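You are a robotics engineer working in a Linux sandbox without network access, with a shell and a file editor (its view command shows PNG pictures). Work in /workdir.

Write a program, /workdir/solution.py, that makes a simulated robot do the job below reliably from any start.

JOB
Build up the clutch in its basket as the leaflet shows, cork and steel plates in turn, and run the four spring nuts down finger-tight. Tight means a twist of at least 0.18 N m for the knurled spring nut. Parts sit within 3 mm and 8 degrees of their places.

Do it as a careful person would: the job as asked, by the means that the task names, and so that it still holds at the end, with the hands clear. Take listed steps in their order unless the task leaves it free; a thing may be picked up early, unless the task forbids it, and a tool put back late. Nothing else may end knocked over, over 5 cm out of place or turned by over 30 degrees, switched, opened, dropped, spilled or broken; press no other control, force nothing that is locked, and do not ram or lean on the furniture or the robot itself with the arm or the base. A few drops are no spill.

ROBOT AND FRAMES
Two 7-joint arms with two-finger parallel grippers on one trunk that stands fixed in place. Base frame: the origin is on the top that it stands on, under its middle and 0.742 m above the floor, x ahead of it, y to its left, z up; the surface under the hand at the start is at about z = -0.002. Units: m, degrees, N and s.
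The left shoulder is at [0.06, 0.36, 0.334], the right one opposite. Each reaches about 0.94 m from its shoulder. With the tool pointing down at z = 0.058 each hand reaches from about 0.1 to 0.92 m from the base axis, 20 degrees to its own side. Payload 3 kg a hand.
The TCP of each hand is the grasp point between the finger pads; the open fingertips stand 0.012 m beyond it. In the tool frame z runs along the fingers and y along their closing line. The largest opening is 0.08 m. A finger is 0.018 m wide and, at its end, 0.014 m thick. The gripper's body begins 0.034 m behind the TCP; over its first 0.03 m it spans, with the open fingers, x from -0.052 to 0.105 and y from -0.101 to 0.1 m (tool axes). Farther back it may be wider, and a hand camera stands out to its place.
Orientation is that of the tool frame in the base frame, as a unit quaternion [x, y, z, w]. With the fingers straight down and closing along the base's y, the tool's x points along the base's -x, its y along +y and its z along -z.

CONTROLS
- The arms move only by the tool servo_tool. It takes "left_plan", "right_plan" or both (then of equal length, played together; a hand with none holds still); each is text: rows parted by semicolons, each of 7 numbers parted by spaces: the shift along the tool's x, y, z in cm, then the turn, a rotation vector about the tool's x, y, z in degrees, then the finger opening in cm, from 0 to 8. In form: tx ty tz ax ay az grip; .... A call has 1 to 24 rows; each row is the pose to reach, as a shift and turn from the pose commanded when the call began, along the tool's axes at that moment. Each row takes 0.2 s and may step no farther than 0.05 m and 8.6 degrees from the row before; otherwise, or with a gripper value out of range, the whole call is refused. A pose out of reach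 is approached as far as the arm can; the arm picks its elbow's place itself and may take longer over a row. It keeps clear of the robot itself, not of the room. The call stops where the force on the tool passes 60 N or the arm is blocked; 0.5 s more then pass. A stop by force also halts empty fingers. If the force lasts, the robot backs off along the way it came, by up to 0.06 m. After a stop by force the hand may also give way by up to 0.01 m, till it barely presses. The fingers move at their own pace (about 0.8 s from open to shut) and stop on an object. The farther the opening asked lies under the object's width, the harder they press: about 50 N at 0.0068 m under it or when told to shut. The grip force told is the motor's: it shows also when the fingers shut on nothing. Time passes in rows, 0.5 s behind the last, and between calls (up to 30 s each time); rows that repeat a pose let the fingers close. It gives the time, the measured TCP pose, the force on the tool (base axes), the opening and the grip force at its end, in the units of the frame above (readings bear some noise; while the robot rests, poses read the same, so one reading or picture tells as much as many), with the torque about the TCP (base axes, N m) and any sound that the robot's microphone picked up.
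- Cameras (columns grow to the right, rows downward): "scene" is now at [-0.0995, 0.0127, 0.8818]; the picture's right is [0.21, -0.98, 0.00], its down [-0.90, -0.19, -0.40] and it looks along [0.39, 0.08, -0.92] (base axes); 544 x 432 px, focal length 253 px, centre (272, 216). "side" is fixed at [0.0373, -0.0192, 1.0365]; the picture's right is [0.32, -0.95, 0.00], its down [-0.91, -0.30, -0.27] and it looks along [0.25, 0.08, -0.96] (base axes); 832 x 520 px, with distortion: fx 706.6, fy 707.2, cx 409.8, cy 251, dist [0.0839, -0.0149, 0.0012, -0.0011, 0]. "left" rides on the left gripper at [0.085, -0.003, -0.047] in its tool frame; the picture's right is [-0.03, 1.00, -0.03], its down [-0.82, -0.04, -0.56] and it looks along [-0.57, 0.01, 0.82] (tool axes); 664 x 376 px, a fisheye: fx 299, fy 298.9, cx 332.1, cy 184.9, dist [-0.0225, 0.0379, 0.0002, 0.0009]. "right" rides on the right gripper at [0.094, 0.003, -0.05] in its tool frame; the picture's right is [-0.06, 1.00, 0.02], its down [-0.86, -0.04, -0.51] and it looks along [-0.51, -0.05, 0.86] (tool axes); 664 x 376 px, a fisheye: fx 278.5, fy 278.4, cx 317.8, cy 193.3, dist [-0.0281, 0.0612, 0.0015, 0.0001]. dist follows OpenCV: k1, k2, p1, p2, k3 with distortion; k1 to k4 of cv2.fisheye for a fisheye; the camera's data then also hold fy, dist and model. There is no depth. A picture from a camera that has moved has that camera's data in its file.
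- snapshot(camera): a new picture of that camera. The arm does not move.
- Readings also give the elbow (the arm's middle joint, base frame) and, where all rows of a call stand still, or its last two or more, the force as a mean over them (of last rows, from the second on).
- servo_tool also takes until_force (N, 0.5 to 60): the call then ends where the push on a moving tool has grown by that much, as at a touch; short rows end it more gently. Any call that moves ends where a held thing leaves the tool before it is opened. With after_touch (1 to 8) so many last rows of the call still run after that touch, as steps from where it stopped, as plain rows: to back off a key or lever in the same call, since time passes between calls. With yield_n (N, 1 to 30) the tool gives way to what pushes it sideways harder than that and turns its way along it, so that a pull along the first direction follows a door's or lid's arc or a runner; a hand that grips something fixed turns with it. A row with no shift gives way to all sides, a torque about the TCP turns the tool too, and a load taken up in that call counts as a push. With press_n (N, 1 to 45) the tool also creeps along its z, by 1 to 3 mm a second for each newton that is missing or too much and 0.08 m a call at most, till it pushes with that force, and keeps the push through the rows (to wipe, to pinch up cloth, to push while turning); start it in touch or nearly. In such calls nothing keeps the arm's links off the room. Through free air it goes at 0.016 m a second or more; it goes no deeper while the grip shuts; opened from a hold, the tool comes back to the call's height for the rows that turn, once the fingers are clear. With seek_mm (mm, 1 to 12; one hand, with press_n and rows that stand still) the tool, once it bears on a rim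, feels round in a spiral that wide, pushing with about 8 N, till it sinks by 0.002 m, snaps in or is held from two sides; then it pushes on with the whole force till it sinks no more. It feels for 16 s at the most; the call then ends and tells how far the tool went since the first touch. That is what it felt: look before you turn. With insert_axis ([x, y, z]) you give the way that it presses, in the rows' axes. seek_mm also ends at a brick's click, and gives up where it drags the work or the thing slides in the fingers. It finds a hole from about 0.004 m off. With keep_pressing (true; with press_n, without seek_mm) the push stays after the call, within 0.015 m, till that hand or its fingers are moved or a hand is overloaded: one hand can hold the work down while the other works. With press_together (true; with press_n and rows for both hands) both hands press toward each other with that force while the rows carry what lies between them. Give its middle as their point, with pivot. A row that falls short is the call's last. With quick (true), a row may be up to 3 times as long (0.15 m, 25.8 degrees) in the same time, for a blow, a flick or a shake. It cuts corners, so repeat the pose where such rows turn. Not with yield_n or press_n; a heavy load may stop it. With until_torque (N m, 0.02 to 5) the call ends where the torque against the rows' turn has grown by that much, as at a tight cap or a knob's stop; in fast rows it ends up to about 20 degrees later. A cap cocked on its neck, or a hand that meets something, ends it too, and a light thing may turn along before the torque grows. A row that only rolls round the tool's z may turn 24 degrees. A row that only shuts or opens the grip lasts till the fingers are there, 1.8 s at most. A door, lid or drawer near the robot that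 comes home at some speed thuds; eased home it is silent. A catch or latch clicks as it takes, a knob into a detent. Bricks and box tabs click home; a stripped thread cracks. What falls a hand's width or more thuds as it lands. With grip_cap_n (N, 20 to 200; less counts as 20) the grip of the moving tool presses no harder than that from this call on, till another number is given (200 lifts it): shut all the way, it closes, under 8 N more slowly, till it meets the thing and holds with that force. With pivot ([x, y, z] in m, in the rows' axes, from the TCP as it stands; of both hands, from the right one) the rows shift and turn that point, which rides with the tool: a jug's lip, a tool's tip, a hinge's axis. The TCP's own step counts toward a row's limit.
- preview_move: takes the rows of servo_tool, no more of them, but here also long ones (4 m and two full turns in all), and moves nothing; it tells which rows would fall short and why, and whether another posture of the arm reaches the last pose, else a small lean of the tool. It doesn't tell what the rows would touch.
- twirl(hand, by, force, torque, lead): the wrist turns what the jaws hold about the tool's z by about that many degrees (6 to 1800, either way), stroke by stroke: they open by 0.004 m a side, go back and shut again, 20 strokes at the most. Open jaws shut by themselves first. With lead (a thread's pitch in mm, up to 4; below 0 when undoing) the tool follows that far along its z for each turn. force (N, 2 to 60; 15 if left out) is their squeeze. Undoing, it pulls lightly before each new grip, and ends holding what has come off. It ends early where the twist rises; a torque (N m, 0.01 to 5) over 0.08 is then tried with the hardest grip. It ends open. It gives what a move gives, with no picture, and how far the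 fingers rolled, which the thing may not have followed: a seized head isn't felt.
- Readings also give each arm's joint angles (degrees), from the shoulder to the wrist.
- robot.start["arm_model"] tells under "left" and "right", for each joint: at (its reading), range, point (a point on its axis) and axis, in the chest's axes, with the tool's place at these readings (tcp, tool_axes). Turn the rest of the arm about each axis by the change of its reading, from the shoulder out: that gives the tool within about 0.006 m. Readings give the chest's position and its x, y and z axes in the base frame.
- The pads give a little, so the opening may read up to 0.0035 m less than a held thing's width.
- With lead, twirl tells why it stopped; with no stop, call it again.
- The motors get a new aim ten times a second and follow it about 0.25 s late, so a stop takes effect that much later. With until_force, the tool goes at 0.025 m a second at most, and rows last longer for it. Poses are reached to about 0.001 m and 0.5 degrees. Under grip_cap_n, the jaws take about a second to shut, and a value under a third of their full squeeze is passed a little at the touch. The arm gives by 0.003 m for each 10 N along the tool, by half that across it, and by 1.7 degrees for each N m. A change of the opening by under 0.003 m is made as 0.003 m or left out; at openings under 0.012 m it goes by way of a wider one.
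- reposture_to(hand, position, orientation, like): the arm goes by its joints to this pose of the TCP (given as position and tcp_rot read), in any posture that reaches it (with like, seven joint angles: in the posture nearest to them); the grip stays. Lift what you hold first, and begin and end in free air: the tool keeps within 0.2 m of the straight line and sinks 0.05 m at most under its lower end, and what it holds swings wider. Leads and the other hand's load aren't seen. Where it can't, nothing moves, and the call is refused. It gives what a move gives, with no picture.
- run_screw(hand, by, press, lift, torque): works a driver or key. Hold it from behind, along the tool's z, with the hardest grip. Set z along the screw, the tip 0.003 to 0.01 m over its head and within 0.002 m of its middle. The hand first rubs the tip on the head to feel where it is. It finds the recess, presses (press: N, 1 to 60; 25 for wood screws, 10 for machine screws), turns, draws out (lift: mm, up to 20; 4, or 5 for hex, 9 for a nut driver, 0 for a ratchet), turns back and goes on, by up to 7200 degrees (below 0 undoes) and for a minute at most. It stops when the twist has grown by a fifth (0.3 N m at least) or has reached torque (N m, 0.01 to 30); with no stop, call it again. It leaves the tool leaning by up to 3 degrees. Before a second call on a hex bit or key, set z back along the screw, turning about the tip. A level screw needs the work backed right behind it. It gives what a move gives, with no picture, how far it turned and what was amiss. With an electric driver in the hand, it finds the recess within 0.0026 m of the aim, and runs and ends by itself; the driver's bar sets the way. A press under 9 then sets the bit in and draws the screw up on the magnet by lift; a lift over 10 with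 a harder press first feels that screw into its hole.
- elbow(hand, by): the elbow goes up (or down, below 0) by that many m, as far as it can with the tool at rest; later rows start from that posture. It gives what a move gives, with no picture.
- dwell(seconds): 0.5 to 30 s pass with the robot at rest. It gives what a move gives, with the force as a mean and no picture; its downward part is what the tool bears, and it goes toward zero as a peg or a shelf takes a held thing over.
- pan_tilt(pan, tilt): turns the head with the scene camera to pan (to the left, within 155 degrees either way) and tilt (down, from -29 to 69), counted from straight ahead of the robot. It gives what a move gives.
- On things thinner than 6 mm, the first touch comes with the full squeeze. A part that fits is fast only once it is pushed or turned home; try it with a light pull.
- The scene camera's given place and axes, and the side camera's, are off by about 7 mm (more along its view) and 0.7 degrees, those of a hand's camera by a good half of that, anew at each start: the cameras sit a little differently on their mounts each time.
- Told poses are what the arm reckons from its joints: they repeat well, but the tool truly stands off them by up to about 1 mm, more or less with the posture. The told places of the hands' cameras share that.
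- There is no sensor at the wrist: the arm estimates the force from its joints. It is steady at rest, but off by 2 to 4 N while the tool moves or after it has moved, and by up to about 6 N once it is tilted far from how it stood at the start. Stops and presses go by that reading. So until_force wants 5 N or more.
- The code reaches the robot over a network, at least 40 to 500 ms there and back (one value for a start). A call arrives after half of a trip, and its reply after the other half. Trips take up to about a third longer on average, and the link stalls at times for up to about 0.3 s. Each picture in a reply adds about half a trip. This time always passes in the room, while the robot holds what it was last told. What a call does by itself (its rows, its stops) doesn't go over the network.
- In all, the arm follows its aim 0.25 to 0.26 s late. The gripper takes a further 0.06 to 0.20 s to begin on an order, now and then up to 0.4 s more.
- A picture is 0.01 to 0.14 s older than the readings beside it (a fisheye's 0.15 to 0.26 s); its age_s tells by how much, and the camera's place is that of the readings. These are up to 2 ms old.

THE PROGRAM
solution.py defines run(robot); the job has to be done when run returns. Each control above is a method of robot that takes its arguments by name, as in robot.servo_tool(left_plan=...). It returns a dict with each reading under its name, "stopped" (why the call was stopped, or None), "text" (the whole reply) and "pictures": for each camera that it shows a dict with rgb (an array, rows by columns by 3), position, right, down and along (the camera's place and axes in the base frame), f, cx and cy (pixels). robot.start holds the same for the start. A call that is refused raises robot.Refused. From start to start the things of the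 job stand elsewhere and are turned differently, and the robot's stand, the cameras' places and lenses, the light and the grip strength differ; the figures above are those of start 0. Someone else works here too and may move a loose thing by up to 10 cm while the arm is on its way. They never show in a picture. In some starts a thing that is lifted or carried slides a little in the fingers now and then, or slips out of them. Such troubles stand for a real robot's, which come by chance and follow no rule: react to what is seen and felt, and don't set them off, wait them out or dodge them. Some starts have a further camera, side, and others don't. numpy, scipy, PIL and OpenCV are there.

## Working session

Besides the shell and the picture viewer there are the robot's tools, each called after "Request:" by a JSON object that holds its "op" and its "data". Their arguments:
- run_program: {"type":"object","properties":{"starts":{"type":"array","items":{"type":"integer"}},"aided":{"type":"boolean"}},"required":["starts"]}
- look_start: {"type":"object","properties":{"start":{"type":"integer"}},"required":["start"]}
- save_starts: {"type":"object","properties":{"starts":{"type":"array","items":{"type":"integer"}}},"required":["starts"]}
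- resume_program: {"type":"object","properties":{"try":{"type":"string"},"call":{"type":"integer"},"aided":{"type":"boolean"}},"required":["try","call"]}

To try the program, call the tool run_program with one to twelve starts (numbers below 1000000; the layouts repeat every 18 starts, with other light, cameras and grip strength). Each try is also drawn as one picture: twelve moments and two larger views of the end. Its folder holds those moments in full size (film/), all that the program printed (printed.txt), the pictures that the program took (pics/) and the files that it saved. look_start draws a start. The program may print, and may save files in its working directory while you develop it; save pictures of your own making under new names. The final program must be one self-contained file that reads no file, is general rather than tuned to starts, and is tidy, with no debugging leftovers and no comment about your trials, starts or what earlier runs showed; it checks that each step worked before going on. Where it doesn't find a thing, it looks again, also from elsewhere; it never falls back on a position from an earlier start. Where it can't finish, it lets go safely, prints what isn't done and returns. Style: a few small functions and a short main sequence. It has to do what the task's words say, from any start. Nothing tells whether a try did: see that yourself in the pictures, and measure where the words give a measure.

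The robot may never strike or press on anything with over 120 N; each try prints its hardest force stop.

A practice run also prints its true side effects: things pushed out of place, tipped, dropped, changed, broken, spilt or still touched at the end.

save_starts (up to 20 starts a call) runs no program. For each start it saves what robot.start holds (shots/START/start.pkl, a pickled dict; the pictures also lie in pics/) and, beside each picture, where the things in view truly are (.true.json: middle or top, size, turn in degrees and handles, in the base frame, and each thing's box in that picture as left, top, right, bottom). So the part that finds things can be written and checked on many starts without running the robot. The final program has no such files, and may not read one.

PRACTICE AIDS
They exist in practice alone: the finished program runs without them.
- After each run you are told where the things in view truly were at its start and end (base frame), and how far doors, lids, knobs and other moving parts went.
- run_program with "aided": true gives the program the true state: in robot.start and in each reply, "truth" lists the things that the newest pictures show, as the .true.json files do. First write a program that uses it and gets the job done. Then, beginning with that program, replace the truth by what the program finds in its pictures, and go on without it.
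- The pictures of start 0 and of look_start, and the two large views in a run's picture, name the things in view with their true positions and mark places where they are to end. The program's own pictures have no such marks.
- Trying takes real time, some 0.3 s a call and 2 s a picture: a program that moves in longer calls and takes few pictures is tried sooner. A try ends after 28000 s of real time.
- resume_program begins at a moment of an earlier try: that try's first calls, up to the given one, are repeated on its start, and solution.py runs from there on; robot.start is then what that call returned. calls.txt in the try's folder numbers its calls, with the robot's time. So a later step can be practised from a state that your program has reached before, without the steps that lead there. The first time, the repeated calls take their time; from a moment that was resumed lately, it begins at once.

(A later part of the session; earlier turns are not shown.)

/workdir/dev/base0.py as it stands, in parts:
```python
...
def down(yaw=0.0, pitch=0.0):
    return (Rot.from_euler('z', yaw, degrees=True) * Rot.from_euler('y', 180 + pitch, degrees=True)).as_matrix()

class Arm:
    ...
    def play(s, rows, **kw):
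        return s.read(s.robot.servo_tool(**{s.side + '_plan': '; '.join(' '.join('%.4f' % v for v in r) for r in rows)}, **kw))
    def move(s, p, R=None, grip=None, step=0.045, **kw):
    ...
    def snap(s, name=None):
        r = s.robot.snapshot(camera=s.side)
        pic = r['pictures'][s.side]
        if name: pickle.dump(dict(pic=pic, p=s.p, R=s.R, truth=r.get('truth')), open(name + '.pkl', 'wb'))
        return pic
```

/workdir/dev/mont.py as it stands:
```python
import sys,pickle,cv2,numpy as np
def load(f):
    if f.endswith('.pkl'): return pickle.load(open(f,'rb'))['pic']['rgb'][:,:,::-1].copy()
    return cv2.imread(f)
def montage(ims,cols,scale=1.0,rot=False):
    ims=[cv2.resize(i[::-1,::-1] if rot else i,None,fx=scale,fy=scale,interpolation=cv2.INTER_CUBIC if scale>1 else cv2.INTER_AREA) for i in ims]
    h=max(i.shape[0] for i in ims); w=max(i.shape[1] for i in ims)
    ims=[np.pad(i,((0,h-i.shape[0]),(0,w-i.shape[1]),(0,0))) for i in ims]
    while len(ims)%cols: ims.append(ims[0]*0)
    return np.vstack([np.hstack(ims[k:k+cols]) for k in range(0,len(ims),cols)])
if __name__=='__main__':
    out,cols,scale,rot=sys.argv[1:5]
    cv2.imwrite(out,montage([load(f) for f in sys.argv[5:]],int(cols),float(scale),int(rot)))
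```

View /workdir/v/a.png

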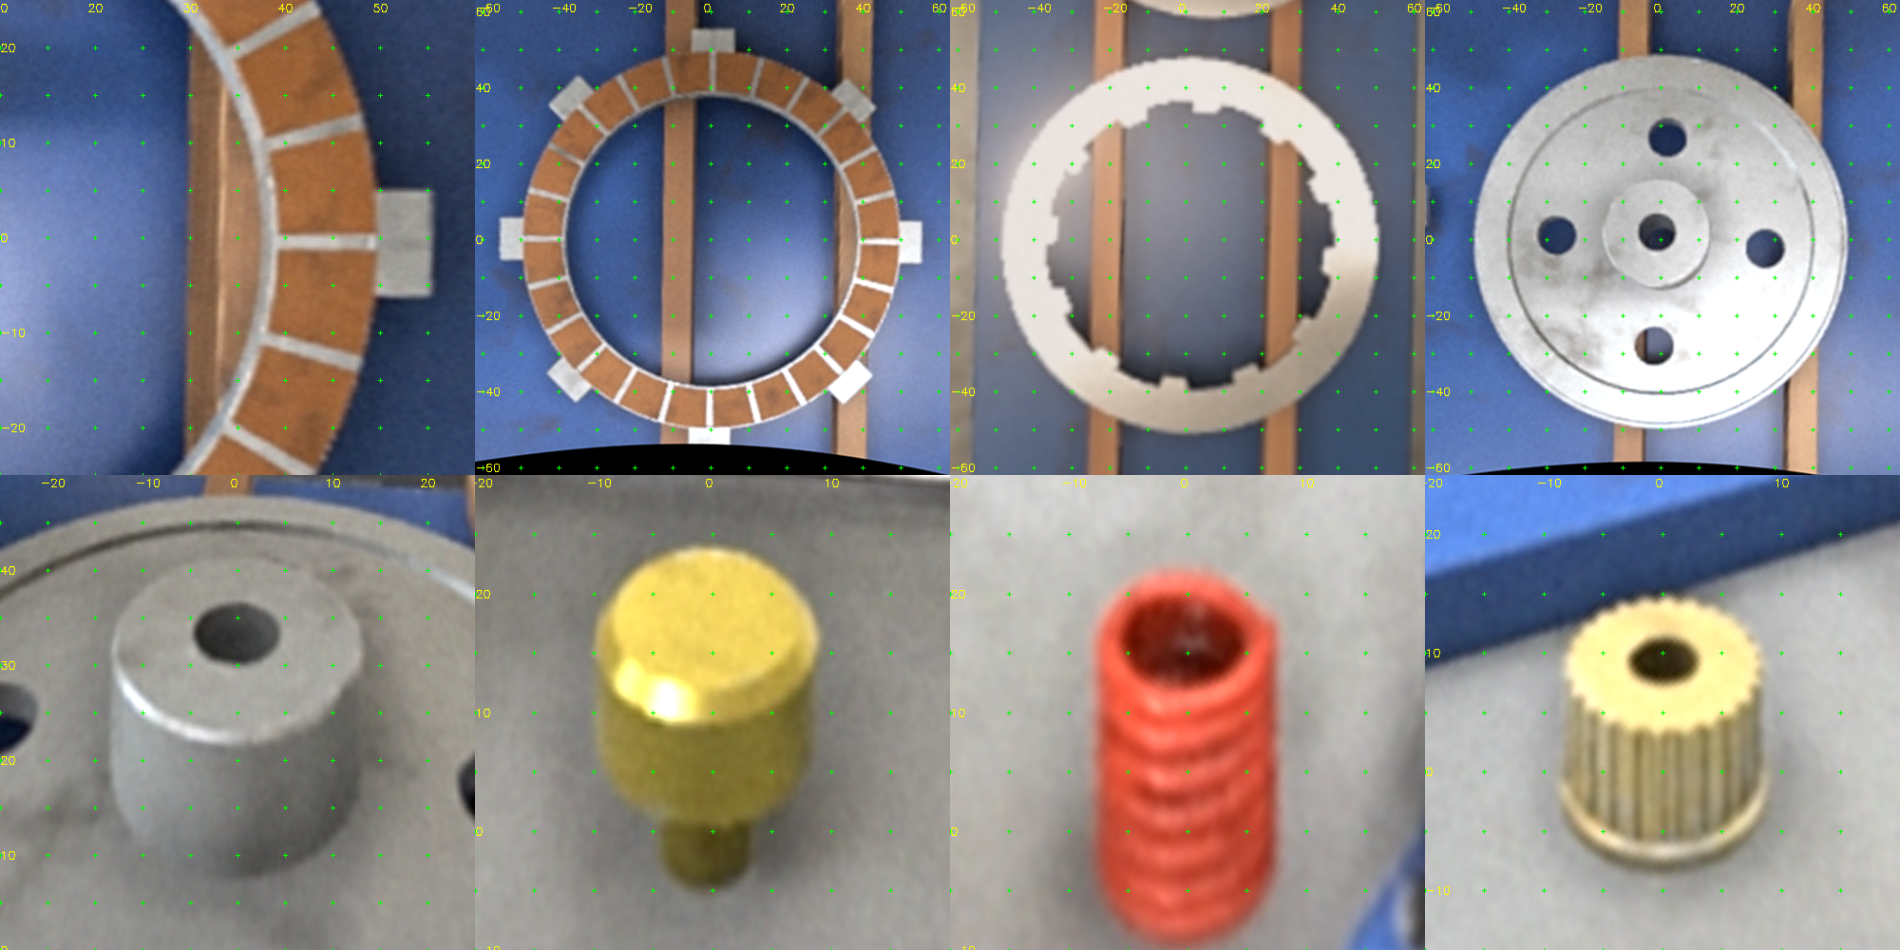

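```bash
cd /workdir
cat dev/base0.py > solution.py; cat >> solution.py <<'E'
def fine(A,p,R,grip=None,n=3):
    for _ in range(n):
        A.move(p,R,grip)
        if np.linalg.norm(A.p-p)<0.0003: break
def jaws(A,g,n=1,**kw):
    A.grip=g; r=A.play([[0,0,0,0,0,0,g*100]]*n,**kw); print('jaws',g,A.width,r[A.side+'_grip_force'],A.force,r['time'])
def run(robot):
    L, R = Arm(robot, 'left'), Arm(robot, 'right')
    R.move([0.35, -0.25, 0.30], down())
    R.move([0.25, -0.09, 0.06], down(90))
    L.move([0.35, 0.25, 0.3], down())
    L.move([0.3, 0.15, 0.15], down())
    for ax in (0,1,2):
      for sg in (1,-1):
        p0=L.p.copy(); out=[]
        for k in range(5):
            row=[0,0,0,0,0,0,8]; row[ax]=0.03*sg; L.play([row]); out.append(np.round(L.R.T@(L.p-p0)*1000,1).tolist())
        print(ax,sg,out)
    B=np.array([.2463,.0724,0]); byaw=-1.5
    C=np.array([.2437,.2519,0]); cyaw=-1.0
    u=lambda a:np.array([np.cos(np.radians(a)),np.sin(np.radians(a)),0]); ez=np.array([0,0,1.])
    rg=(0.0555+0.0369)/2
    a=cyaw+45
    L.move(C+rg*u(a)+ez*.06,down(a-90),0.03)
    fine(L,C+rg*u(a)+ez*.0285,down(a-90)); L.snap('a0')
    jaws(L,0.0); L.snap('a1')
    L.move(L.p+ez*.08); L.snap('a2')
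    a=byaw+45
    fine(L,B+rg*u(a)+ez*.105,down(a-90)); L.snap('a3'); R.snap('r3')
    fine(L,B+rg*u(a)+ez*.06,down(a-90)); L.snap('a4'); R.snap('r4')
    r=L.move(B+rg*u(a)+ez*.045,down(a-90),step=0.001,until_force=6); print(r['text']); L.snap('a5')
    jaws(L,0.026); L.snap('a6')
    L.move(L.p+ez*.05); L.snap('a7')
E
```

```text
(no output)
```

Request:
{"op": "run_program", "data": {"starts": [0], "aided": true}}

```text
start 0: the program ran to its end; ended at 65 s after 59 calls; force stops 2, the hardest at 90 N; side effects: none; picture: runs/005_start0/film.png
truly, at the start (base frame, m): cork-lined plate middle [0.244, 0.252, 0.019], turned -91.0 degrees; toothed steel plate middle [0.251, -0.239, 0.018], turned -81.0 degrees; cork-lined plate middle [0.251, 0.387, 0.019], turned -85.0 degrees; toothed steel plate middle [0.362, -0.244, 0.018], turned -106.0 degrees; cork-lined plate middle [0.385, 0.37, 0.019], turned -89.0 degrees; pressure plate middle [0.376, 0.251, 0.025], turned -94.0 degrees; brass thrust button middle [0.424, 0.056, 0.008], turned 25.0 degrees; clutch spring middle [0.315, 0.118, 0.008], turned 43.0 degrees; clutch spring middle [0.165, 0.083, 0.008], turned 96.0 degrees; clutch spring middle [0.407, -0.006, 0.008], turned 95.0 degrees; clutch spring middle [0.228, -0.325, 0.008], turned -78.0 degrees; knurled spring nut middle [0.386, 0.147, 0.004], turned 120.0 degrees; knurled spring nut middle [0.131, -0.199, 0.004], turned 5.0 degrees; knurled spring nut middle [0.439, 0.12, 0.004], turned 47.0 degrees; knurled spring nut middle [0.373, -0.075, 0.018], turned -105.0 degrees; clutch pack leaflet middle [0.572, 0.084, 0.138], turned -91.0 degrees
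truly, at the end (base frame, m): cork-lined plate middle [0.204, 0.174, 0.019], turned -91.0 degrees; toothed steel plate middle [0.251, -0.239, 0.018], turned -81.0 degrees; cork-lined plate middle [0.251, 0.387, 0.019], turned -85.0 degrees; toothed steel plate middle [0.362, -0.244, 0.018], turned -106.0 degrees; cork-lined plate middle [0.385, 0.37, 0.019], turned -89.0 degrees; pressure plate middle [0.376, 0.251, 0.025], turned -94.0 degrees; brass thrust button middle [0.424, 0.056, 0.008], turned 25.0 degrees; clutch spring middle [0.315, 0.118, 0.008], turned 43.0 degrees; clutch spring middle [0.165, 0.083, 0.008], turned 96.0 degrees; clutch spring middle [0.407, -0.006, 0.008], turned 95.0 degrees; clutch spring middle [0.228, -0.325, 0.008], turned -78.0 degrees; knurled spring nut middle [0.386, 0.147, 0.004], turned 120.0 degrees; knurled spring nut middle [0.131, -0.199, 0.004], turned 5.0 degrees; knurled spring nut middle [0.439, 0.12, 0.004], turned 47.0 degrees; knurled spring nut middle [0.373, -0.075, 0.018], turned -105.0 degrees; clutch pack leaflet middle [0.572, 0.084, 0.138], turned -91.0 degrees
4 [-1.6 -1.   2.8] 46.7
left move [0.2774 0.284  0.1094] err [ -0.6  -0.9 -56.5] [ 0.21 -0.09 -0.  ] F [ 0.2 -0.1 -0.7] w 0.0163 t 48.5 None []
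left move [0.2798 0.1042 0.105 ] err [  5.4  84.3 -16.3] [ 3.01 -1.42 -0.17] F [-1.3  4.   0.3] w 0.0166 t 51.1 stopped in row 5 (left hand): the force on the tool passed its limit at 90 N (the readings are from after the stop); the commanded pose is now the measured one []
left move [0.2798 0.1042 0.105 ] err [1.  1.9 0.5] [-0.57  0.12  0.34] F [ 1.  -0.5 -1.5] w 0.0 t 52.3 stopped in row 2 (left hand): the held thing left the tool; the commanded pose is now the measured one []
left move [0.2798 0.1042 0.105 ] err [ 0.4 -0.   0.2] [ 0.21 -0.09 -0.06] F [ 1.1  0.  -1.2] w 0.0 t 53.2 None []
left move [0.2798 0.1042 0.06  ] err [-0.8 -0.2 -0.6] [-0.26 -0.01  0.09] F [-1.6  1.1 -0.6] w 0.0 t 55.3 None []
left move [0.2798 0.1042 0.06  ] err [0.4 0.3 0.6] [ 0.3   0.12 -0.02] F [-1.3  0.6 -1.8] w 0.0 t 56.3 None []
left move [0.2798 0.1042 0.06  ] err [-0.7 -0.  -0.5] [-0.26 -0.01  0.09] F [-0.9  0.6 -1.6] w 0.0 t 57.3 None []
left move [0.2798 0.1042 0.045 ] err [-0.2  0.2  9.2] [-0.26 -0.01  0.09] F [-0.7 -0.3 -0.5] w 0.0 t 60.8 stopped in row 9 (left hand): the force on the tool changed by as much as was asked; the commanded pose now lies on the row's line, as far along as the tool got []
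time: 60.8
left_position: [0.2796, 0.1044, 0.0542]
left_tcp_rot: [0.394, 0.919, -0.002, 0.001]
left_ft_force: [-0.7, -0.3, -0.5]
left_moment: [0.02, -0.3, -0.12]
left_grip_width: 0.0
left_grip_force: 37.6
left_joint angles: [-44.9, -33.7, 112.6, 158.2, 78.3, 31.7, -50.9]
left_elbow: [-0.029, 0.1641, 0.579]
right_position: [0.2488, -0.091, 0.0599]
right_tcp_rot: [-0.706, 0.708, 0.0, -0.005]
right_ft_force: [-0.1, 0.2, -1.8]
right_moment: [-0.1, 0.03, 0.03]
right_grip_width: 0.08
right_grip_force: 0.0
right_joint angles: [46.7, 6.2, 6.8, 167.1, -4.8, 7.3, -31.7]
right_elbow: [0.132, -0.2689, 0.639]
left joints allow a turn about the tool's z of: [190.0, -170.0]
chest position: [0.0001, -0.0, 0.334]
chest axes: [[1.0, 0.0, 0.0], [0.0, 1.0, 0.0], [0.0, 0.0, 1.0]]
head pan, tilt: [12.0, 66.7]
stops so far: 2, the hardest at 90 N
stopped in row 9 (left hand): the force on the tool changed by as much as was asked; the commanded pose now lies on the row's line, as far along as the tool got
jaws 0.026 0.0259 0.1 [-0.4 -0.2  0.2] 62.6
left move [0.2797 0.1044 0.1041] err [ 0.5 -0.7 -0.1] [0. 0. 0.] F [-0.5  0.5 -1.7] w 0.0259 t 64.3 None []
```

```bash
cd /workdir; cut -c1-220 runs/005_start0/printed.txt | head -18; python dev/mont.py v/a.png 2 1 1 runs/005_start0/{a0,a1,a2,r3}.pkl
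```

```text
right move [ 0.35 -0.25  0.3 ] err [-0.2  0.1 -0.1] [ 0.23 -0.23  0.  ] F [-0.3  0.2 -0.8] w 0.08 t 1.3 None []
right move [ 0.25 -0.09  0.06] err [-1.3 -0.8 -0.2] [-0.57  0.41  0.16] F [-1.7  0.8  0.1] w 0.08 t 4.6 None []
left move [0.35 0.25 0.3 ] err [ 0.2 -0.4  0.3] [-0.    0.    0.11] F [-0.3  0.  -0.4] w 0.08 t 7.3 None []
left move [0.3  0.15 0.15] err [-0.2  0.2  0.4] [0.11 0.   0.11] F [-0.5  0.5  0.3] w 0.08 t 9.1 None []
0 1 [[0.0, 0.0, 0.0], [0.9, 0.7, 0.7], [0.8, 0.7, 0.7], [0.8, 0.7, 0.7], [1.8, 0.4, 0.9]]
0 -1 [[0.0, 0.0, 0.0], [-1.0, 0.4, -0.2], [-0.9, 0.4, -0.2], [-0.9, 0.4, -0.2], [-0.9, 0.4, -0.2]]
1 1 [[-0.8, -0.0, 0.2], [-0.4, -0.1, 0.2], [-0.4, -0.1, 0.2], [-0.4, 1.0, 0.2], [-0.5, 0.9, 0.1]]
1 -1 [[0.0, 0.0, 0.0], [0.0, 0.0, 0.0], [-0.2, -0.8, 0.3], [-0.2, -0.8, 0.4], [-0.2, -0.8, 0.4]]
2 1 [[0.0, 0.0, 0.0], [0.0, 0.0, 0.0], [0.0, 0.0, 0.0], [0.2, 0.1, 0.8], [0.1, 0.0, 0.8]]
2 -1 [[0.0, 0.0, 0.0], [0.0, 0.0, 0.0], [-0.2, -0.0, -1.0], [-0.1, 0.1, -1.0], [-0.2, 0.1, -1.0]]
left move [0.2769 0.284  0.06  ] err [  7.8 -36.8  24.2] [-0.04 -0.11 12.39] F [-0.2  0.3  0.1] w 0.0301 t 41.8 None []
left move [0.2769 0.284  0.0285] err [-1.  -0.4  0.8] [-0.33  0.39 -0.56] F [-2.6 -2.6  3.8] w 0.0304 t 43.0 None []
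left move [0.2769 0.284  0.0285] err [-1.  -0.2  0.9] [-0.02  0.26 -0.16] F [-8.4 -3.1  8.7] w 0.0307 t 44.0 None []
left move [0.2769 0.284  0.0285] err [-0.9 -0.1  1. ] [ 0.04  0.11 -0.16] F [-11.9  -4.6  12.7] w 0.031 t 45.0 None []
jaws 0.0 0.0163 50.4 [-1.6 -1.   2.8] 46.7
left move [0.2774 0.284  0.1094] err [ -0.6  -0.9 -56.5] [ 0.21 -0.09 -0.  ] F [ 0.2 -0.1 -0.7] w 0.0163 t 48.5 None []
left move [0.2798 0.1042 0.105 ] err [  5.4  84.3 -16.3] [ 3.01 -1.42 -0.17] F [-1.3  4.   0.3] w 0.0166 t 51.1 stopped in row 5 (left hand): the force on the tool passed its limit at 90 N (the readings are from after th
left move [0.2798 0.1042 0.105 ] err [1.  1.9 0.5] [-0.57  0.12  0.34] F [ 1.  -0.5 -1.5] w 0.0 t 52.3 stopped in row 2 (left hand): the held thing left the tool; the commanded pose is now the measured one []
```

View /workdir/v/a.png

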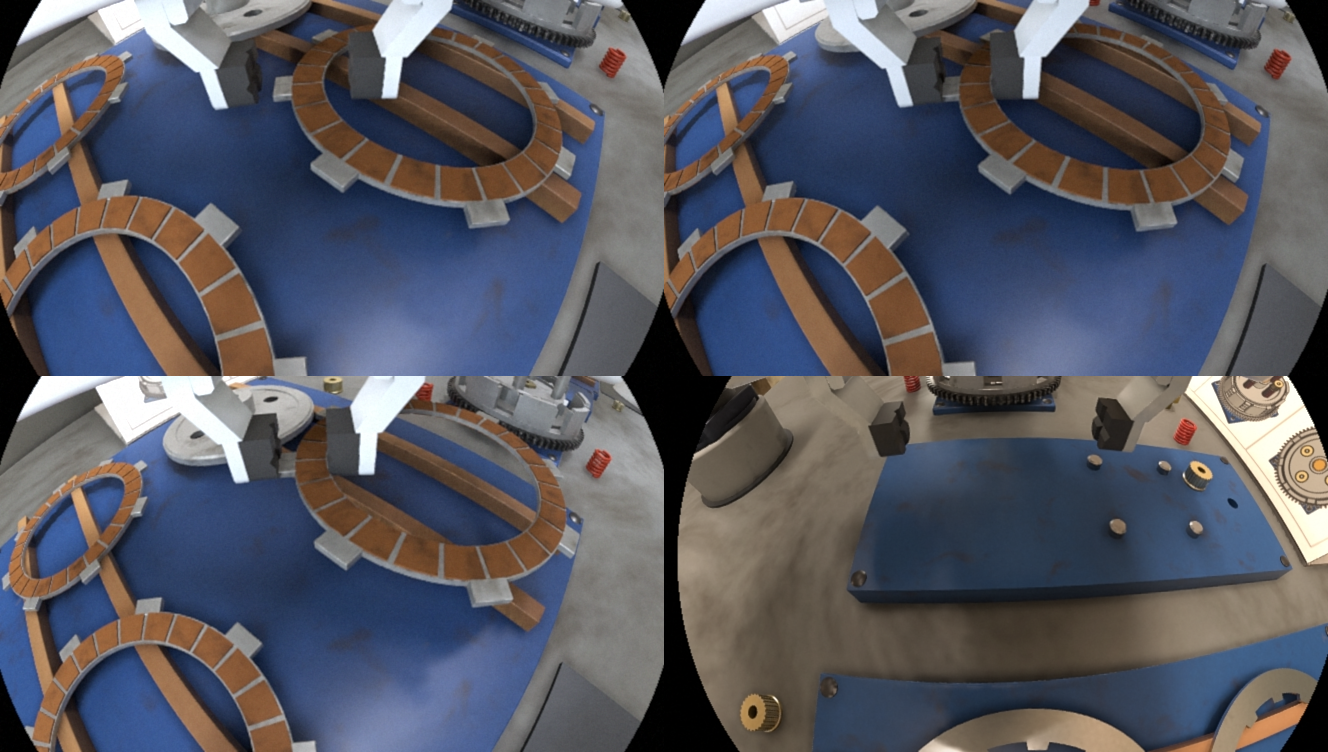

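View /workdir/runs/005_start0/film.png

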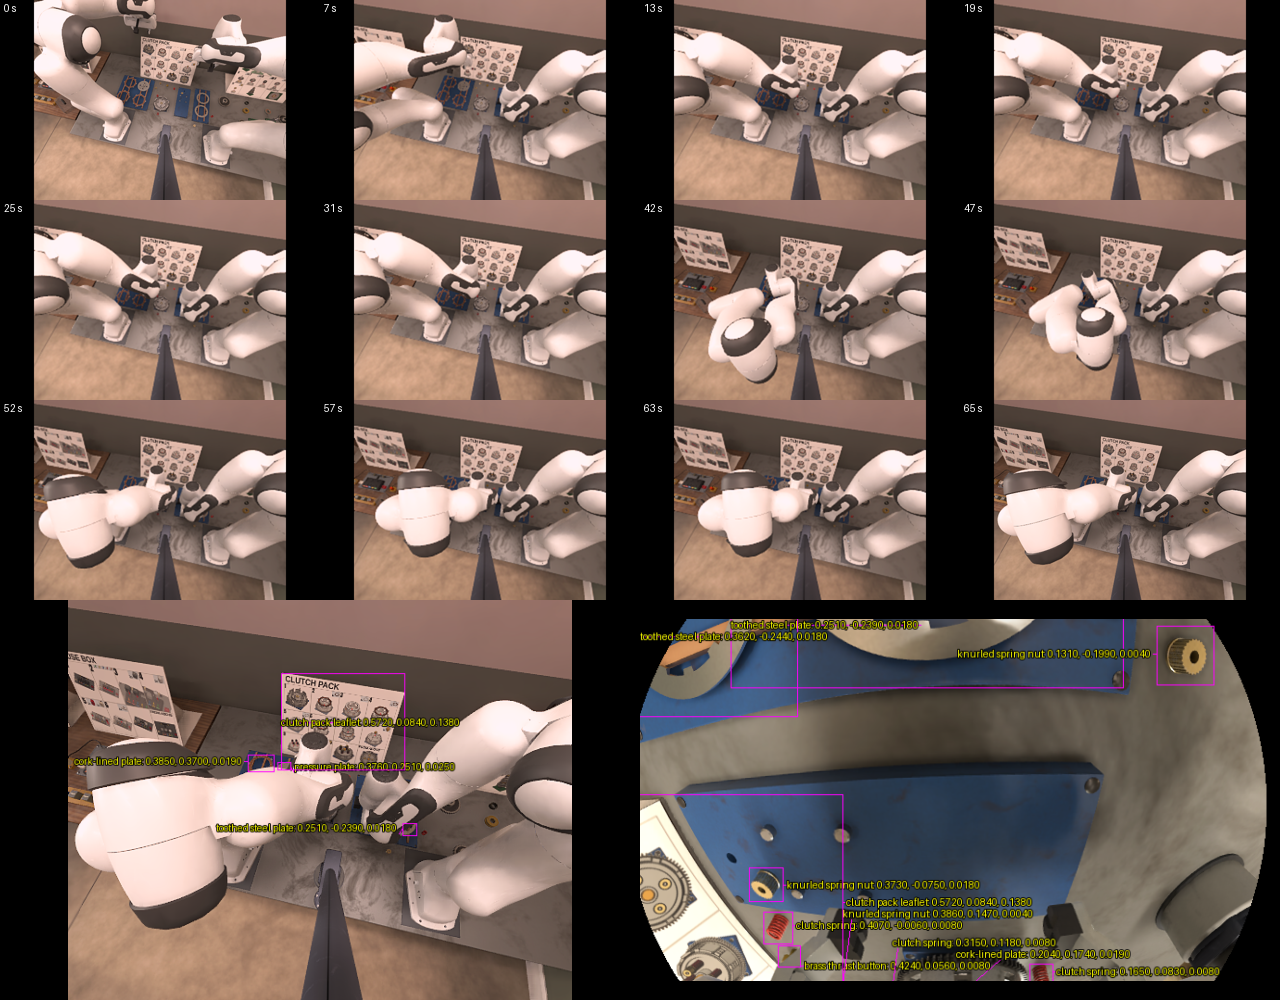

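```bash
cd /workdir
cat dev/base0.py > solution.py; cat >> solution.py <<'E'
def run(robot):
    L, R = Arm(robot, 'left'), Arm(robot, 'right')
    R.move([0.35, -0.25, 0.30], down())
    L.move([0.35, 0.2, 0.3], down())
    L.move([0.28, 0.08, 0.2], down())
    rng=np.random.default_rng(0); log=[]
    def rec(tag,rows):
        r=L.play([[*x,8] for x in rows]); log.append((tag,np.array(rows),{k:v for k,v in r.items() if k.startswith('left')}))
    z=np.zeros(6)
    for k in range(6): rec('big',[np.r_[rng.uniform(-1.5,1.5,3),rng.uniform(-4,4,3)],z])
    for k in range(6): rec('small',[np.r_[rng.uniform(-.3,.3,3),0,0,0],z])
    for k in range(4): rec('up',[np.r_[0,0,-1,0,0,0],z])
    for k in range(10): rec('upx',[np.r_[0.02,0,-1,0,0,0],np.r_[.02,0,0,0,0,0]])
    for k in range(10): rec('roll',[np.r_[0,0,0,0,0,.1]])
    for k in range(8): rec('unroll',[np.r_[0,0,0,0,0,-.1]])
    for k in range(3): rec('rest',[z]*5)
    pickle.dump(log,open('log.pkl','wb'))
    r=robot.preview_move(left_plan='0 0 5 0 0 0 8; 5 25 10 0 0 45 8'); print(r)
    r=robot.preview_move(left_plan='0 0 5 0 0 0 8; 0 0 5 0 0 120 8'); print(r)
    R.move([0.28, -0.2, 0.25], down(90))
    R.move([0.28, -0.12, 0.29], down(90,-20)); R.snap('h0'); L.snap('l0')
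    L.move([0.28, 0.08, 0.2], down(-90)); R.snap('h1'); L.snap('l1')
    r=robot.reposture_to(hand='left',position=[0.3,0.65,0.4],orientation=Rot.from_matrix(down(40)).as_quat().tolist()); print(r['text'][-900:], r['time'])
E
```

```text
(no output)
```

Request:
{"op": "run_program", "data": {"starts": [0]}}

```text
start 0: the program ran to its end; ended at 73 s after 60 calls; force stops 0; side effects: none; picture: runs/006_start0/film.png
truly, at the start (base frame, m): cork-lined plate middle [0.244, 0.252, 0.019], turned -91.0 degrees; toothed steel plate middle [0.251, -0.239, 0.018], turned -81.0 degrees; cork-lined plate middle [0.251, 0.387, 0.019], turned -85.0 degrees; toothed steel plate middle [0.362, -0.244, 0.018], turned -106.0 degrees; cork-lined plate middle [0.385, 0.37, 0.019], turned -89.0 degrees; pressure plate middle [0.376, 0.251, 0.025], turned -94.0 degrees; brass thrust button middle [0.424, 0.056, 0.008], turned 25.0 degrees; clutch spring middle [0.315, 0.118, 0.008], turned 43.0 degrees; clutch spring middle [0.165, 0.083, 0.008], turned 96.0 degrees; clutch spring middle [0.407, -0.006, 0.008], turned 95.0 degrees; clutch spring middle [0.228, -0.325, 0.008], turned -78.0 degrees; knurled spring nut middle [0.386, 0.147, 0.004], turned 120.0 degrees; knurled spring nut middle [0.131, -0.199, 0.004], turned 5.0 degrees; knurled spring nut middle [0.439, 0.12, 0.004], turned 47.0 degrees; knurled spring nut middle [0.373, -0.075, 0.018], turned -105.0 degrees; clutch pack leaflet middle [0.572, 0.084, 0.138], turned -91.0 degrees
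truly, at the end (base frame, m): cork-lined plate middle [0.244, 0.252, 0.019], turned -91.0 degrees; toothed steel plate middle [0.251, -0.239, 0.018], turned -81.0 degrees; cork-lined plate middle [0.251, 0.387, 0.019], turned -85.0 degrees; toothed steel plate middle [0.362, -0.244, 0.018], turned -106.0 degrees; cork-lined plate middle [0.385, 0.37, 0.019], turned -89.0 degrees; pressure plate middle [0.376, 0.251, 0.025], turned -94.0 degrees; brass thrust button middle [0.424, 0.056, 0.008], turned 25.0 degrees; clutch spring middle [0.315, 0.118, 0.008], turned 43.0 degrees; clutch spring middle [0.165, 0.083, 0.008], turned 96.0 degrees; clutch spring middle [0.407, -0.006, 0.008], turned 95.0 degrees; clutch spring middle [0.228, -0.325, 0.008], turned -78.0 degrees; knurled spring nut middle [0.386, 0.147, 0.004], turned 120.0 degrees; knurled spring nut middle [0.131, -0.199, 0.004], turned 5.0 degrees; knurled spring nut middle [0.439, 0.12, 0.004], turned 47.0 degrees; knurled spring nut middle [0.373, -0.075, 0.018], turned -105.0 degrees; clutch pack leaflet middle [0.572, 0.084, 0.138], turned -91.0 degrees
right move [ 0.35 -0.25  0.3 ] err [ 0.1  0.1 -0.2] [ 0.23 -0.23  0.  ] F [-0.2  0.  -1. ] w 0.08 t 1.3 None []
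left move [0.35 0.2  0.3 ] err [-0.2  0.8 -0.2] [ 0.11 -0.23  0.11] F [-0.6  0.2 -0.6] w 0.08 t 3.5 None []
left move [0.28 0.08 0.2 ] err [-1.1 -0.6  1.1] [0.11 0.   0.11] F [ 0.5  0.6 -0.8] w 0.08 t 5.2 None []
{'stopped': None, 'text': 'left hand would fall short: row 2 (row 2: joint 4 at its end (1 is at the shoulder); short by 0.146 m and 25.0 degrees; no clear posture reaches the last pose from here; it does with the tool turned by [-11.0, 11.0, 0.0] degrees about the base axes)', 'left hand would fall short': 'row 2 (row 2: joint 4 at its end (1 is at the shoulder); short by 0.146 m and 25.0 degrees; no clear posture reaches the last pose from here; it does with the tool turned by [-11.0, 11.0, 0.0] degrees about the base axes)', 'pictures': {}}
{'stopped': None, 'text': 'every row is in reach', 'every row is in reach': '', 'pictures': {}}
right move [ 0.28 -0.2   0.25] err [-0.8 -0.9  0.4] [-0.24  0.08 -0.16] F [ 0.7 -0.1 -0.3] w 0.08 t 63.5 None []
right move [ 0.28 -0.12  0.29] err [0.6 0.4 0.6] [-0.46  0.35 -0.1 ] F [-0.1  0.6 -1.3] w 0.08 t 64.9 None []
left move [0.28 0.08 0.2 ] err [ 0.1 -0.2  0.2] [-0.24  0.24  0.08] F [-0.2 -0.1  0.4] w 0.08 t 69.0 None []
time: 73.0
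left_position: [0.3008, 0.6498, 0.3998]
left_tcp_rot: [-0.343, 0.939, 0.0, 0.0]
left_ft_force: [-0.9, -1.1, -0.8]
left_moment: [-0.02, -0.12, -0.19]
left_grip_width: 0.08
left_grip_force: 0.0
left_joint angles: [-13.3, -38.7, -30.0, 139.7, -18.8, 75.8, 7.3]
left_elbow: [-0.0881, 0.3671, 0.6249]
right_position: [0.2806, -0.1199, 0.2903]
right_tcp_rot: [-0.696, 0.698, 0.123, 0.119]
right_ft_force: [-0.2, 0.9, -1.5]
right_moment: [-0.15, -0.06, 0.04]
right_grip_width: 0.08
right_grip_force: 0.1
right_joint angles: [53.2, -47.6, -12.9, 170.1, 7.2, 43.5, -51.3]
right_elbow: [-0.0331, -0.515, 0.6061]
chest position: [0.0001, -0.0, 0.334]
chest axes: [[1.0, 0.0, 0.0], [0.0, 1.0, 0.0], [0.0, 0.0, 1.0]]
head pan, tilt: [12.0, 66.7] 73.0
```

```bash
cd /workdir; cat > /tmp/a.py <<'E'
import pickle,numpy as np
L=pickle.load(open('runs/006_start0/log.pkl','rb'))
for t,rows,r in L:
    print(t,np.round((np.array(r['left_position'])-[.28,.08,.2])*1000,1),*r['left_joint angles'])
E
python /tmp/a.py; python dev/mont.py v/a.png 2 1 1 runs/006_start0/{h0,h1}.pkl
```

```text
big [-0.4 -0.8  0.9] 24.6 -23.2 30.3 161.9 18.6 39.9 38.0
big [-0.4 -0.7  0.1] 24.5 -23.2 30.6 162.0 18.5 39.6 38.4
big [-0.4 -0.6  0.6] 24.5 -23.1 30.4 161.8 18.6 40.1 38.3
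big [-0.5 -0.7  0.2] 24.3 -23.0 30.6 161.7 18.3 40.2 38.6
big [-0.6 -0.6  0.1] 24.5 -23.0 30.5 161.7 18.3 40.1 38.5
big [-0.6 -0.5  0.3] 24.5 -23.1 30.5 161.8 18.3 40.0 38.5
small [-0.6 -0.4  0.2] 24.5 -23.1 30.5 161.9 18.4 39.9 38.5
small [-0.5 -0.3  1.2] 24.5 -23.3 30.5 161.8 18.4 40.1 38.5
small [-0.8 -0.9  1. ] 24.5 -23.2 30.5 161.8 18.4 40.1 38.6
small [-0.5 -0.4  0.9] 24.5 -23.2 30.5 161.8 18.4 40.1 38.5
small [-0.5 -0.4  0.7] 24.5 -23.2 30.5 161.8 18.4 40.1 38.5
small [-0.4 -0.3  0.4] 24.5 -23.1 30.5 161.9 18.4 40.0 38.5
up [-1.2 -0.5  0.8] 24.6 -23.3 30.5 161.8 18.4 40.1 38.6
up [-0.9 -0.6  0.9] 24.5 -23.2 30.5 161.8 18.4 40.1 38.6
up [-0.8 -0.9  0.8] 24.5 -23.2 30.5 161.7 18.3 40.1 38.6
up [-0.8 -0.8  1. ] 24.6 -23.2 30.5 161.8 18.3 40.1 38.6
upx [-0.9 -0.7  0.6] 24.6 -23.2 30.5 161.8 18.3 40.1 38.6
upx [-0.7 -0.8  0.6] 24.6 -23.1 30.5 161.8 18.3 40.1 38.6
upx [-1.2 -0.8  0.4] 24.6 -23.2 30.5 161.8 18.4 40.0 38.7
upx [-1.1 -0.7  0.7] 24.6 -23.2 30.5 161.8 18.4 40.1 38.6
upx [-2.1 -0.8  1.5] 24.8 -23.4 30.5 161.9 18.5 40.2 38.7
upx [-2.2 -0.7  0.8] 24.8 -23.4 30.5 161.9 18.5 40.1 38.7
upx [-2.1 -0.7  0.5] 24.8 -23.3 30.5 161.9 18.5 40.0 38.7
upx [-2.2 -0.7  0.8] 24.8 -23.4 30.5 161.9 18.5 40.1 38.7
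upx [-2.2 -0.7  0.7] 24.8 -23.3 30.5 161.9 18.4 40.1 38.7
upx [-3.  -1.1  0.7] 24.9 -23.4 30.5 162.0 18.5 40.1 38.8
roll [-3.  -1.   0.8] 24.9 -23.4 30.5 162.0 18.6 40.1 38.8
roll [-3.  -1.   0.8] 24.9 -23.4 30.5 162.0 18.6 40.1 38.8
roll [-2.4 -0.9  0.6] 24.9 -23.3 30.4 162.0 18.4 40.0 38.3
roll [-2.4 -0.9  0.7] 24.9 -23.4 30.4 162.0 18.4 40.0 38.3
roll [-2.5 -0.9  0.7] 24.9 -23.4 30.4 162.0 18.4 40.0 38.3
roll [-2.4 -0.9  0.7] 24.9 -23.4 30.4 162.0 18.4 40.0 38.3
roll [-2.5 -0.9  0.7] 24.9 -23.4 30.4 162.0 18.4 40.0 38.3
roll [-2.5 -0.9  0.6] 25.0 -23.3 30.3 162.0 18.4 40.0 37.8
roll [-2.5 -0.9  0.6] 25.0 -23.3 30.3 162.0 18.4 40.0 37.9
roll [-2.5 -0.9  0.6] 25.0 -23.3 30.3 162.0 18.4 40.0 37.9
unroll [-2.5 -0.9  0.6] 25.0 -23.3 30.3 162.0 18.4 40.0 37.9
unroll [-2.5 -0.9  0.6] 25.0 -23.3 30.3 162.0 18.4 40.0 37.9
unroll [-2.5 -0.9  0.6] 25.0 -23.3 30.3 162.0 18.4 40.0 37.9
unroll [-2.4 -0.9  0.6] 25.0 -23.3 30.3 162.0 18.4 40.0 37.9
unroll [-2.4 -0.9  0.6] 24.9 -23.3 30.4 162.0 18.4 40.0 38.3
unroll [-2.5 -0.9  0.6] 24.9 -23.3 30.4 162.0 18.4 40.0 38.3
unroll [-2.5 -0.9  0.6] 24.9 -23.3 30.4 162.0 18.4 40.0 38.3
unroll [-2.5 -0.9  0.6] 24.9 -23.3 30.4 162.0 18.4 40.0 38.3
rest [-2.5 -0.9  0.6] 24.9 -23.3 30.4 162.0 18.4 40.0 38.3
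rest [-2.5 -0.9  0.6] 24.9 -23.3 30.4 162.0 18.4 40.0 38.3
rest [-2.5 -0.9  0.6] 24.9 -23.3 30.4 162.0 18.4 40.0 38.3
```

View /workdir/v/a.png

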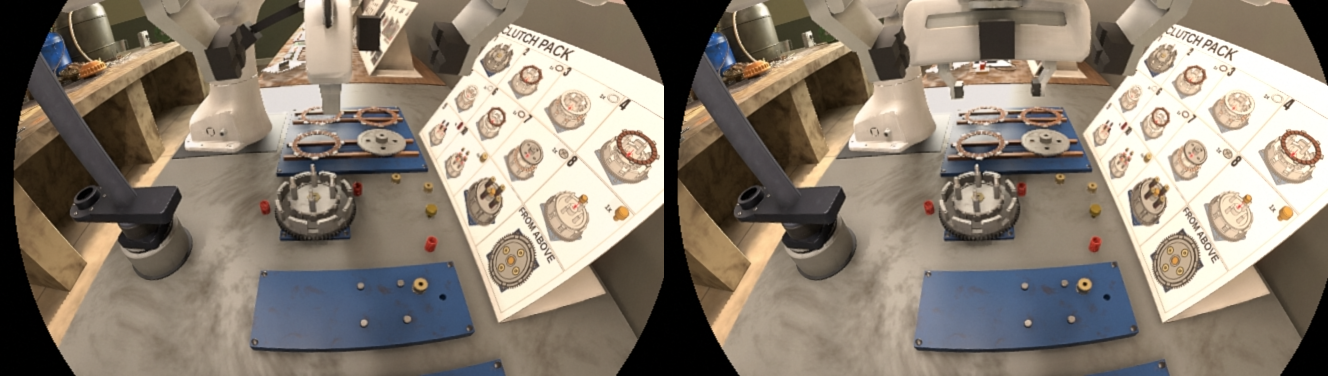

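```bash
cd /workdir
cat > dev/collect.py <<'E'
import pickle
import numpy as np, cv2
from scipy.spatial.transform import Rotation as Rot
UP=np.array([0,0,1.])
def down(yaw=0.0, pitch=0.0):
    return Rot.from_euler('ZY', [yaw,180 + pitch], degrees=True).as_matrix()
def heading(R): return np.degrees(np.arctan2(-R[0,1],R[1,1]))
class Arm:
    def __init__(s, robot, side):
        s.robot, s.side = robot, side; s.sign=1 if side=='left' else -1
        s.shoulder=np.array([.06,.36*s.sign]); s.read(robot.start); s.grip = s.width; s.pics=[]
    def read(s, r):
        s.r = r
        s.p = np.array(r[s.side + '_position']); s.R = Rot.from_quat(r[s.side + '_tcp_rot']).as_matrix()
        s.width = r[s.side + '_grip_width']; s.force = np.array(r[s.side + '_ft_force'])
        return r
    def play(s, poses, **kw):
        p0,R0=s.p,s.R
        for k in range(0,len(poses),24):
            rows=[[*(R0.T@(p-p0)*100),*Rot.from_matrix(R0.T@R).as_rotvec(degrees=True),s.grip*100] for p,R in poses[k:k+24]]
            r=s.read(s.robot.servo_tool(**{s.side + '_plan': '; '.join(' '.join('%.4f' % v for v in r) for r in rows)}, **kw))
            p0,R0=poses[k:k+24][-1]
            if r['stopped']: break
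    def wrist(s,p,R):
        d=p[:2]-s.shoulder; mid=np.degrees(np.arctan2(d[1],d[0]))-45*s.sign
        return mid+(heading(R)-mid+180)%360-180
    def go(s,p,R,wig=1.0):
        p=np.array(p); a,b=s.wrist(s.p,s.R),s.wrist(p,R)
        la,lb=[Rot.from_matrix(down(h).T@M).as_rotvec() for h,M in ((a,s.R),(b,R))]
        n=int(np.ceil(max(np.linalg.norm(p-s.p)/.028,np.hypot(b-a,np.degrees(np.linalg.norm(lb-la)))/7,1)))
        poses=[]
        for t in np.arange(1,n+1)/n:
            q=s.p+t*(p-s.p); d=q[:2]-s.shoulder; q[:2]=s.shoulder+d*max(1,.31/np.linalg.norm(d))
            poses.append((q,down(a+t*(b-a))@Rot.from_rotvec(la+t*(lb-la)).as_matrix()))
        poses+=[(p,R@Rot.from_euler('z',wig,degrees=True).as_matrix()),(p,R)]
        s.play(poses)
        print(s.side,wig,np.round((s.p-p)*1000,1),np.round(Rot.from_matrix(s.R@R.T).as_rotvec(degrees=True),2),s.r[s.side+'_joint angles'],s.r['stopped'])
    def snap(s):
        r=s.robot.snapshot(camera=s.side)
        s.pics.append(dict(pic=r['pictures'][s.side],p=s.p,R=s.R,w=s.width))
def run(robot):
    arms=[Arm(robot,'left'),Arm(robot,'right')]
    for A in arms:
        A.go([*A.p[:2],.4],A.R); A.go([.27,.62*A.sign,.38],down(45*A.sign))
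    wigs=iter([.5,.6,.8,1,1.2,1.5,2,3,-1]*10)
    for A in arms:
        g=A.sign
        for x,y,z,yaw,pitch in [(.38,.32,.25,0,22),(.34,.20,.22,70,10),(.30,.08,.25,0,15),(.33,.03,.2,-150,5),(.30,.0,.22,-90,0),(.28,-.2,.22,-90,10),(.33,.03,.16,0,-15),(.28,.05,.15,-45,5),(.28,.05,.15,45,5)]:
            A.go([x,y*g,z],down(yaw*g,pitch),next(wigs)); A.snap()
        A.go([.3,.05*g,.25],down(0))
        if g>0: A.go([.27,.62*g,.38],down(45*g))
    pickle.dump({A.side:A.pics for A in arms},open('survey.pkl','wb'))
E
cp dev/collect.py solution.py
```

```text
(no output)
```

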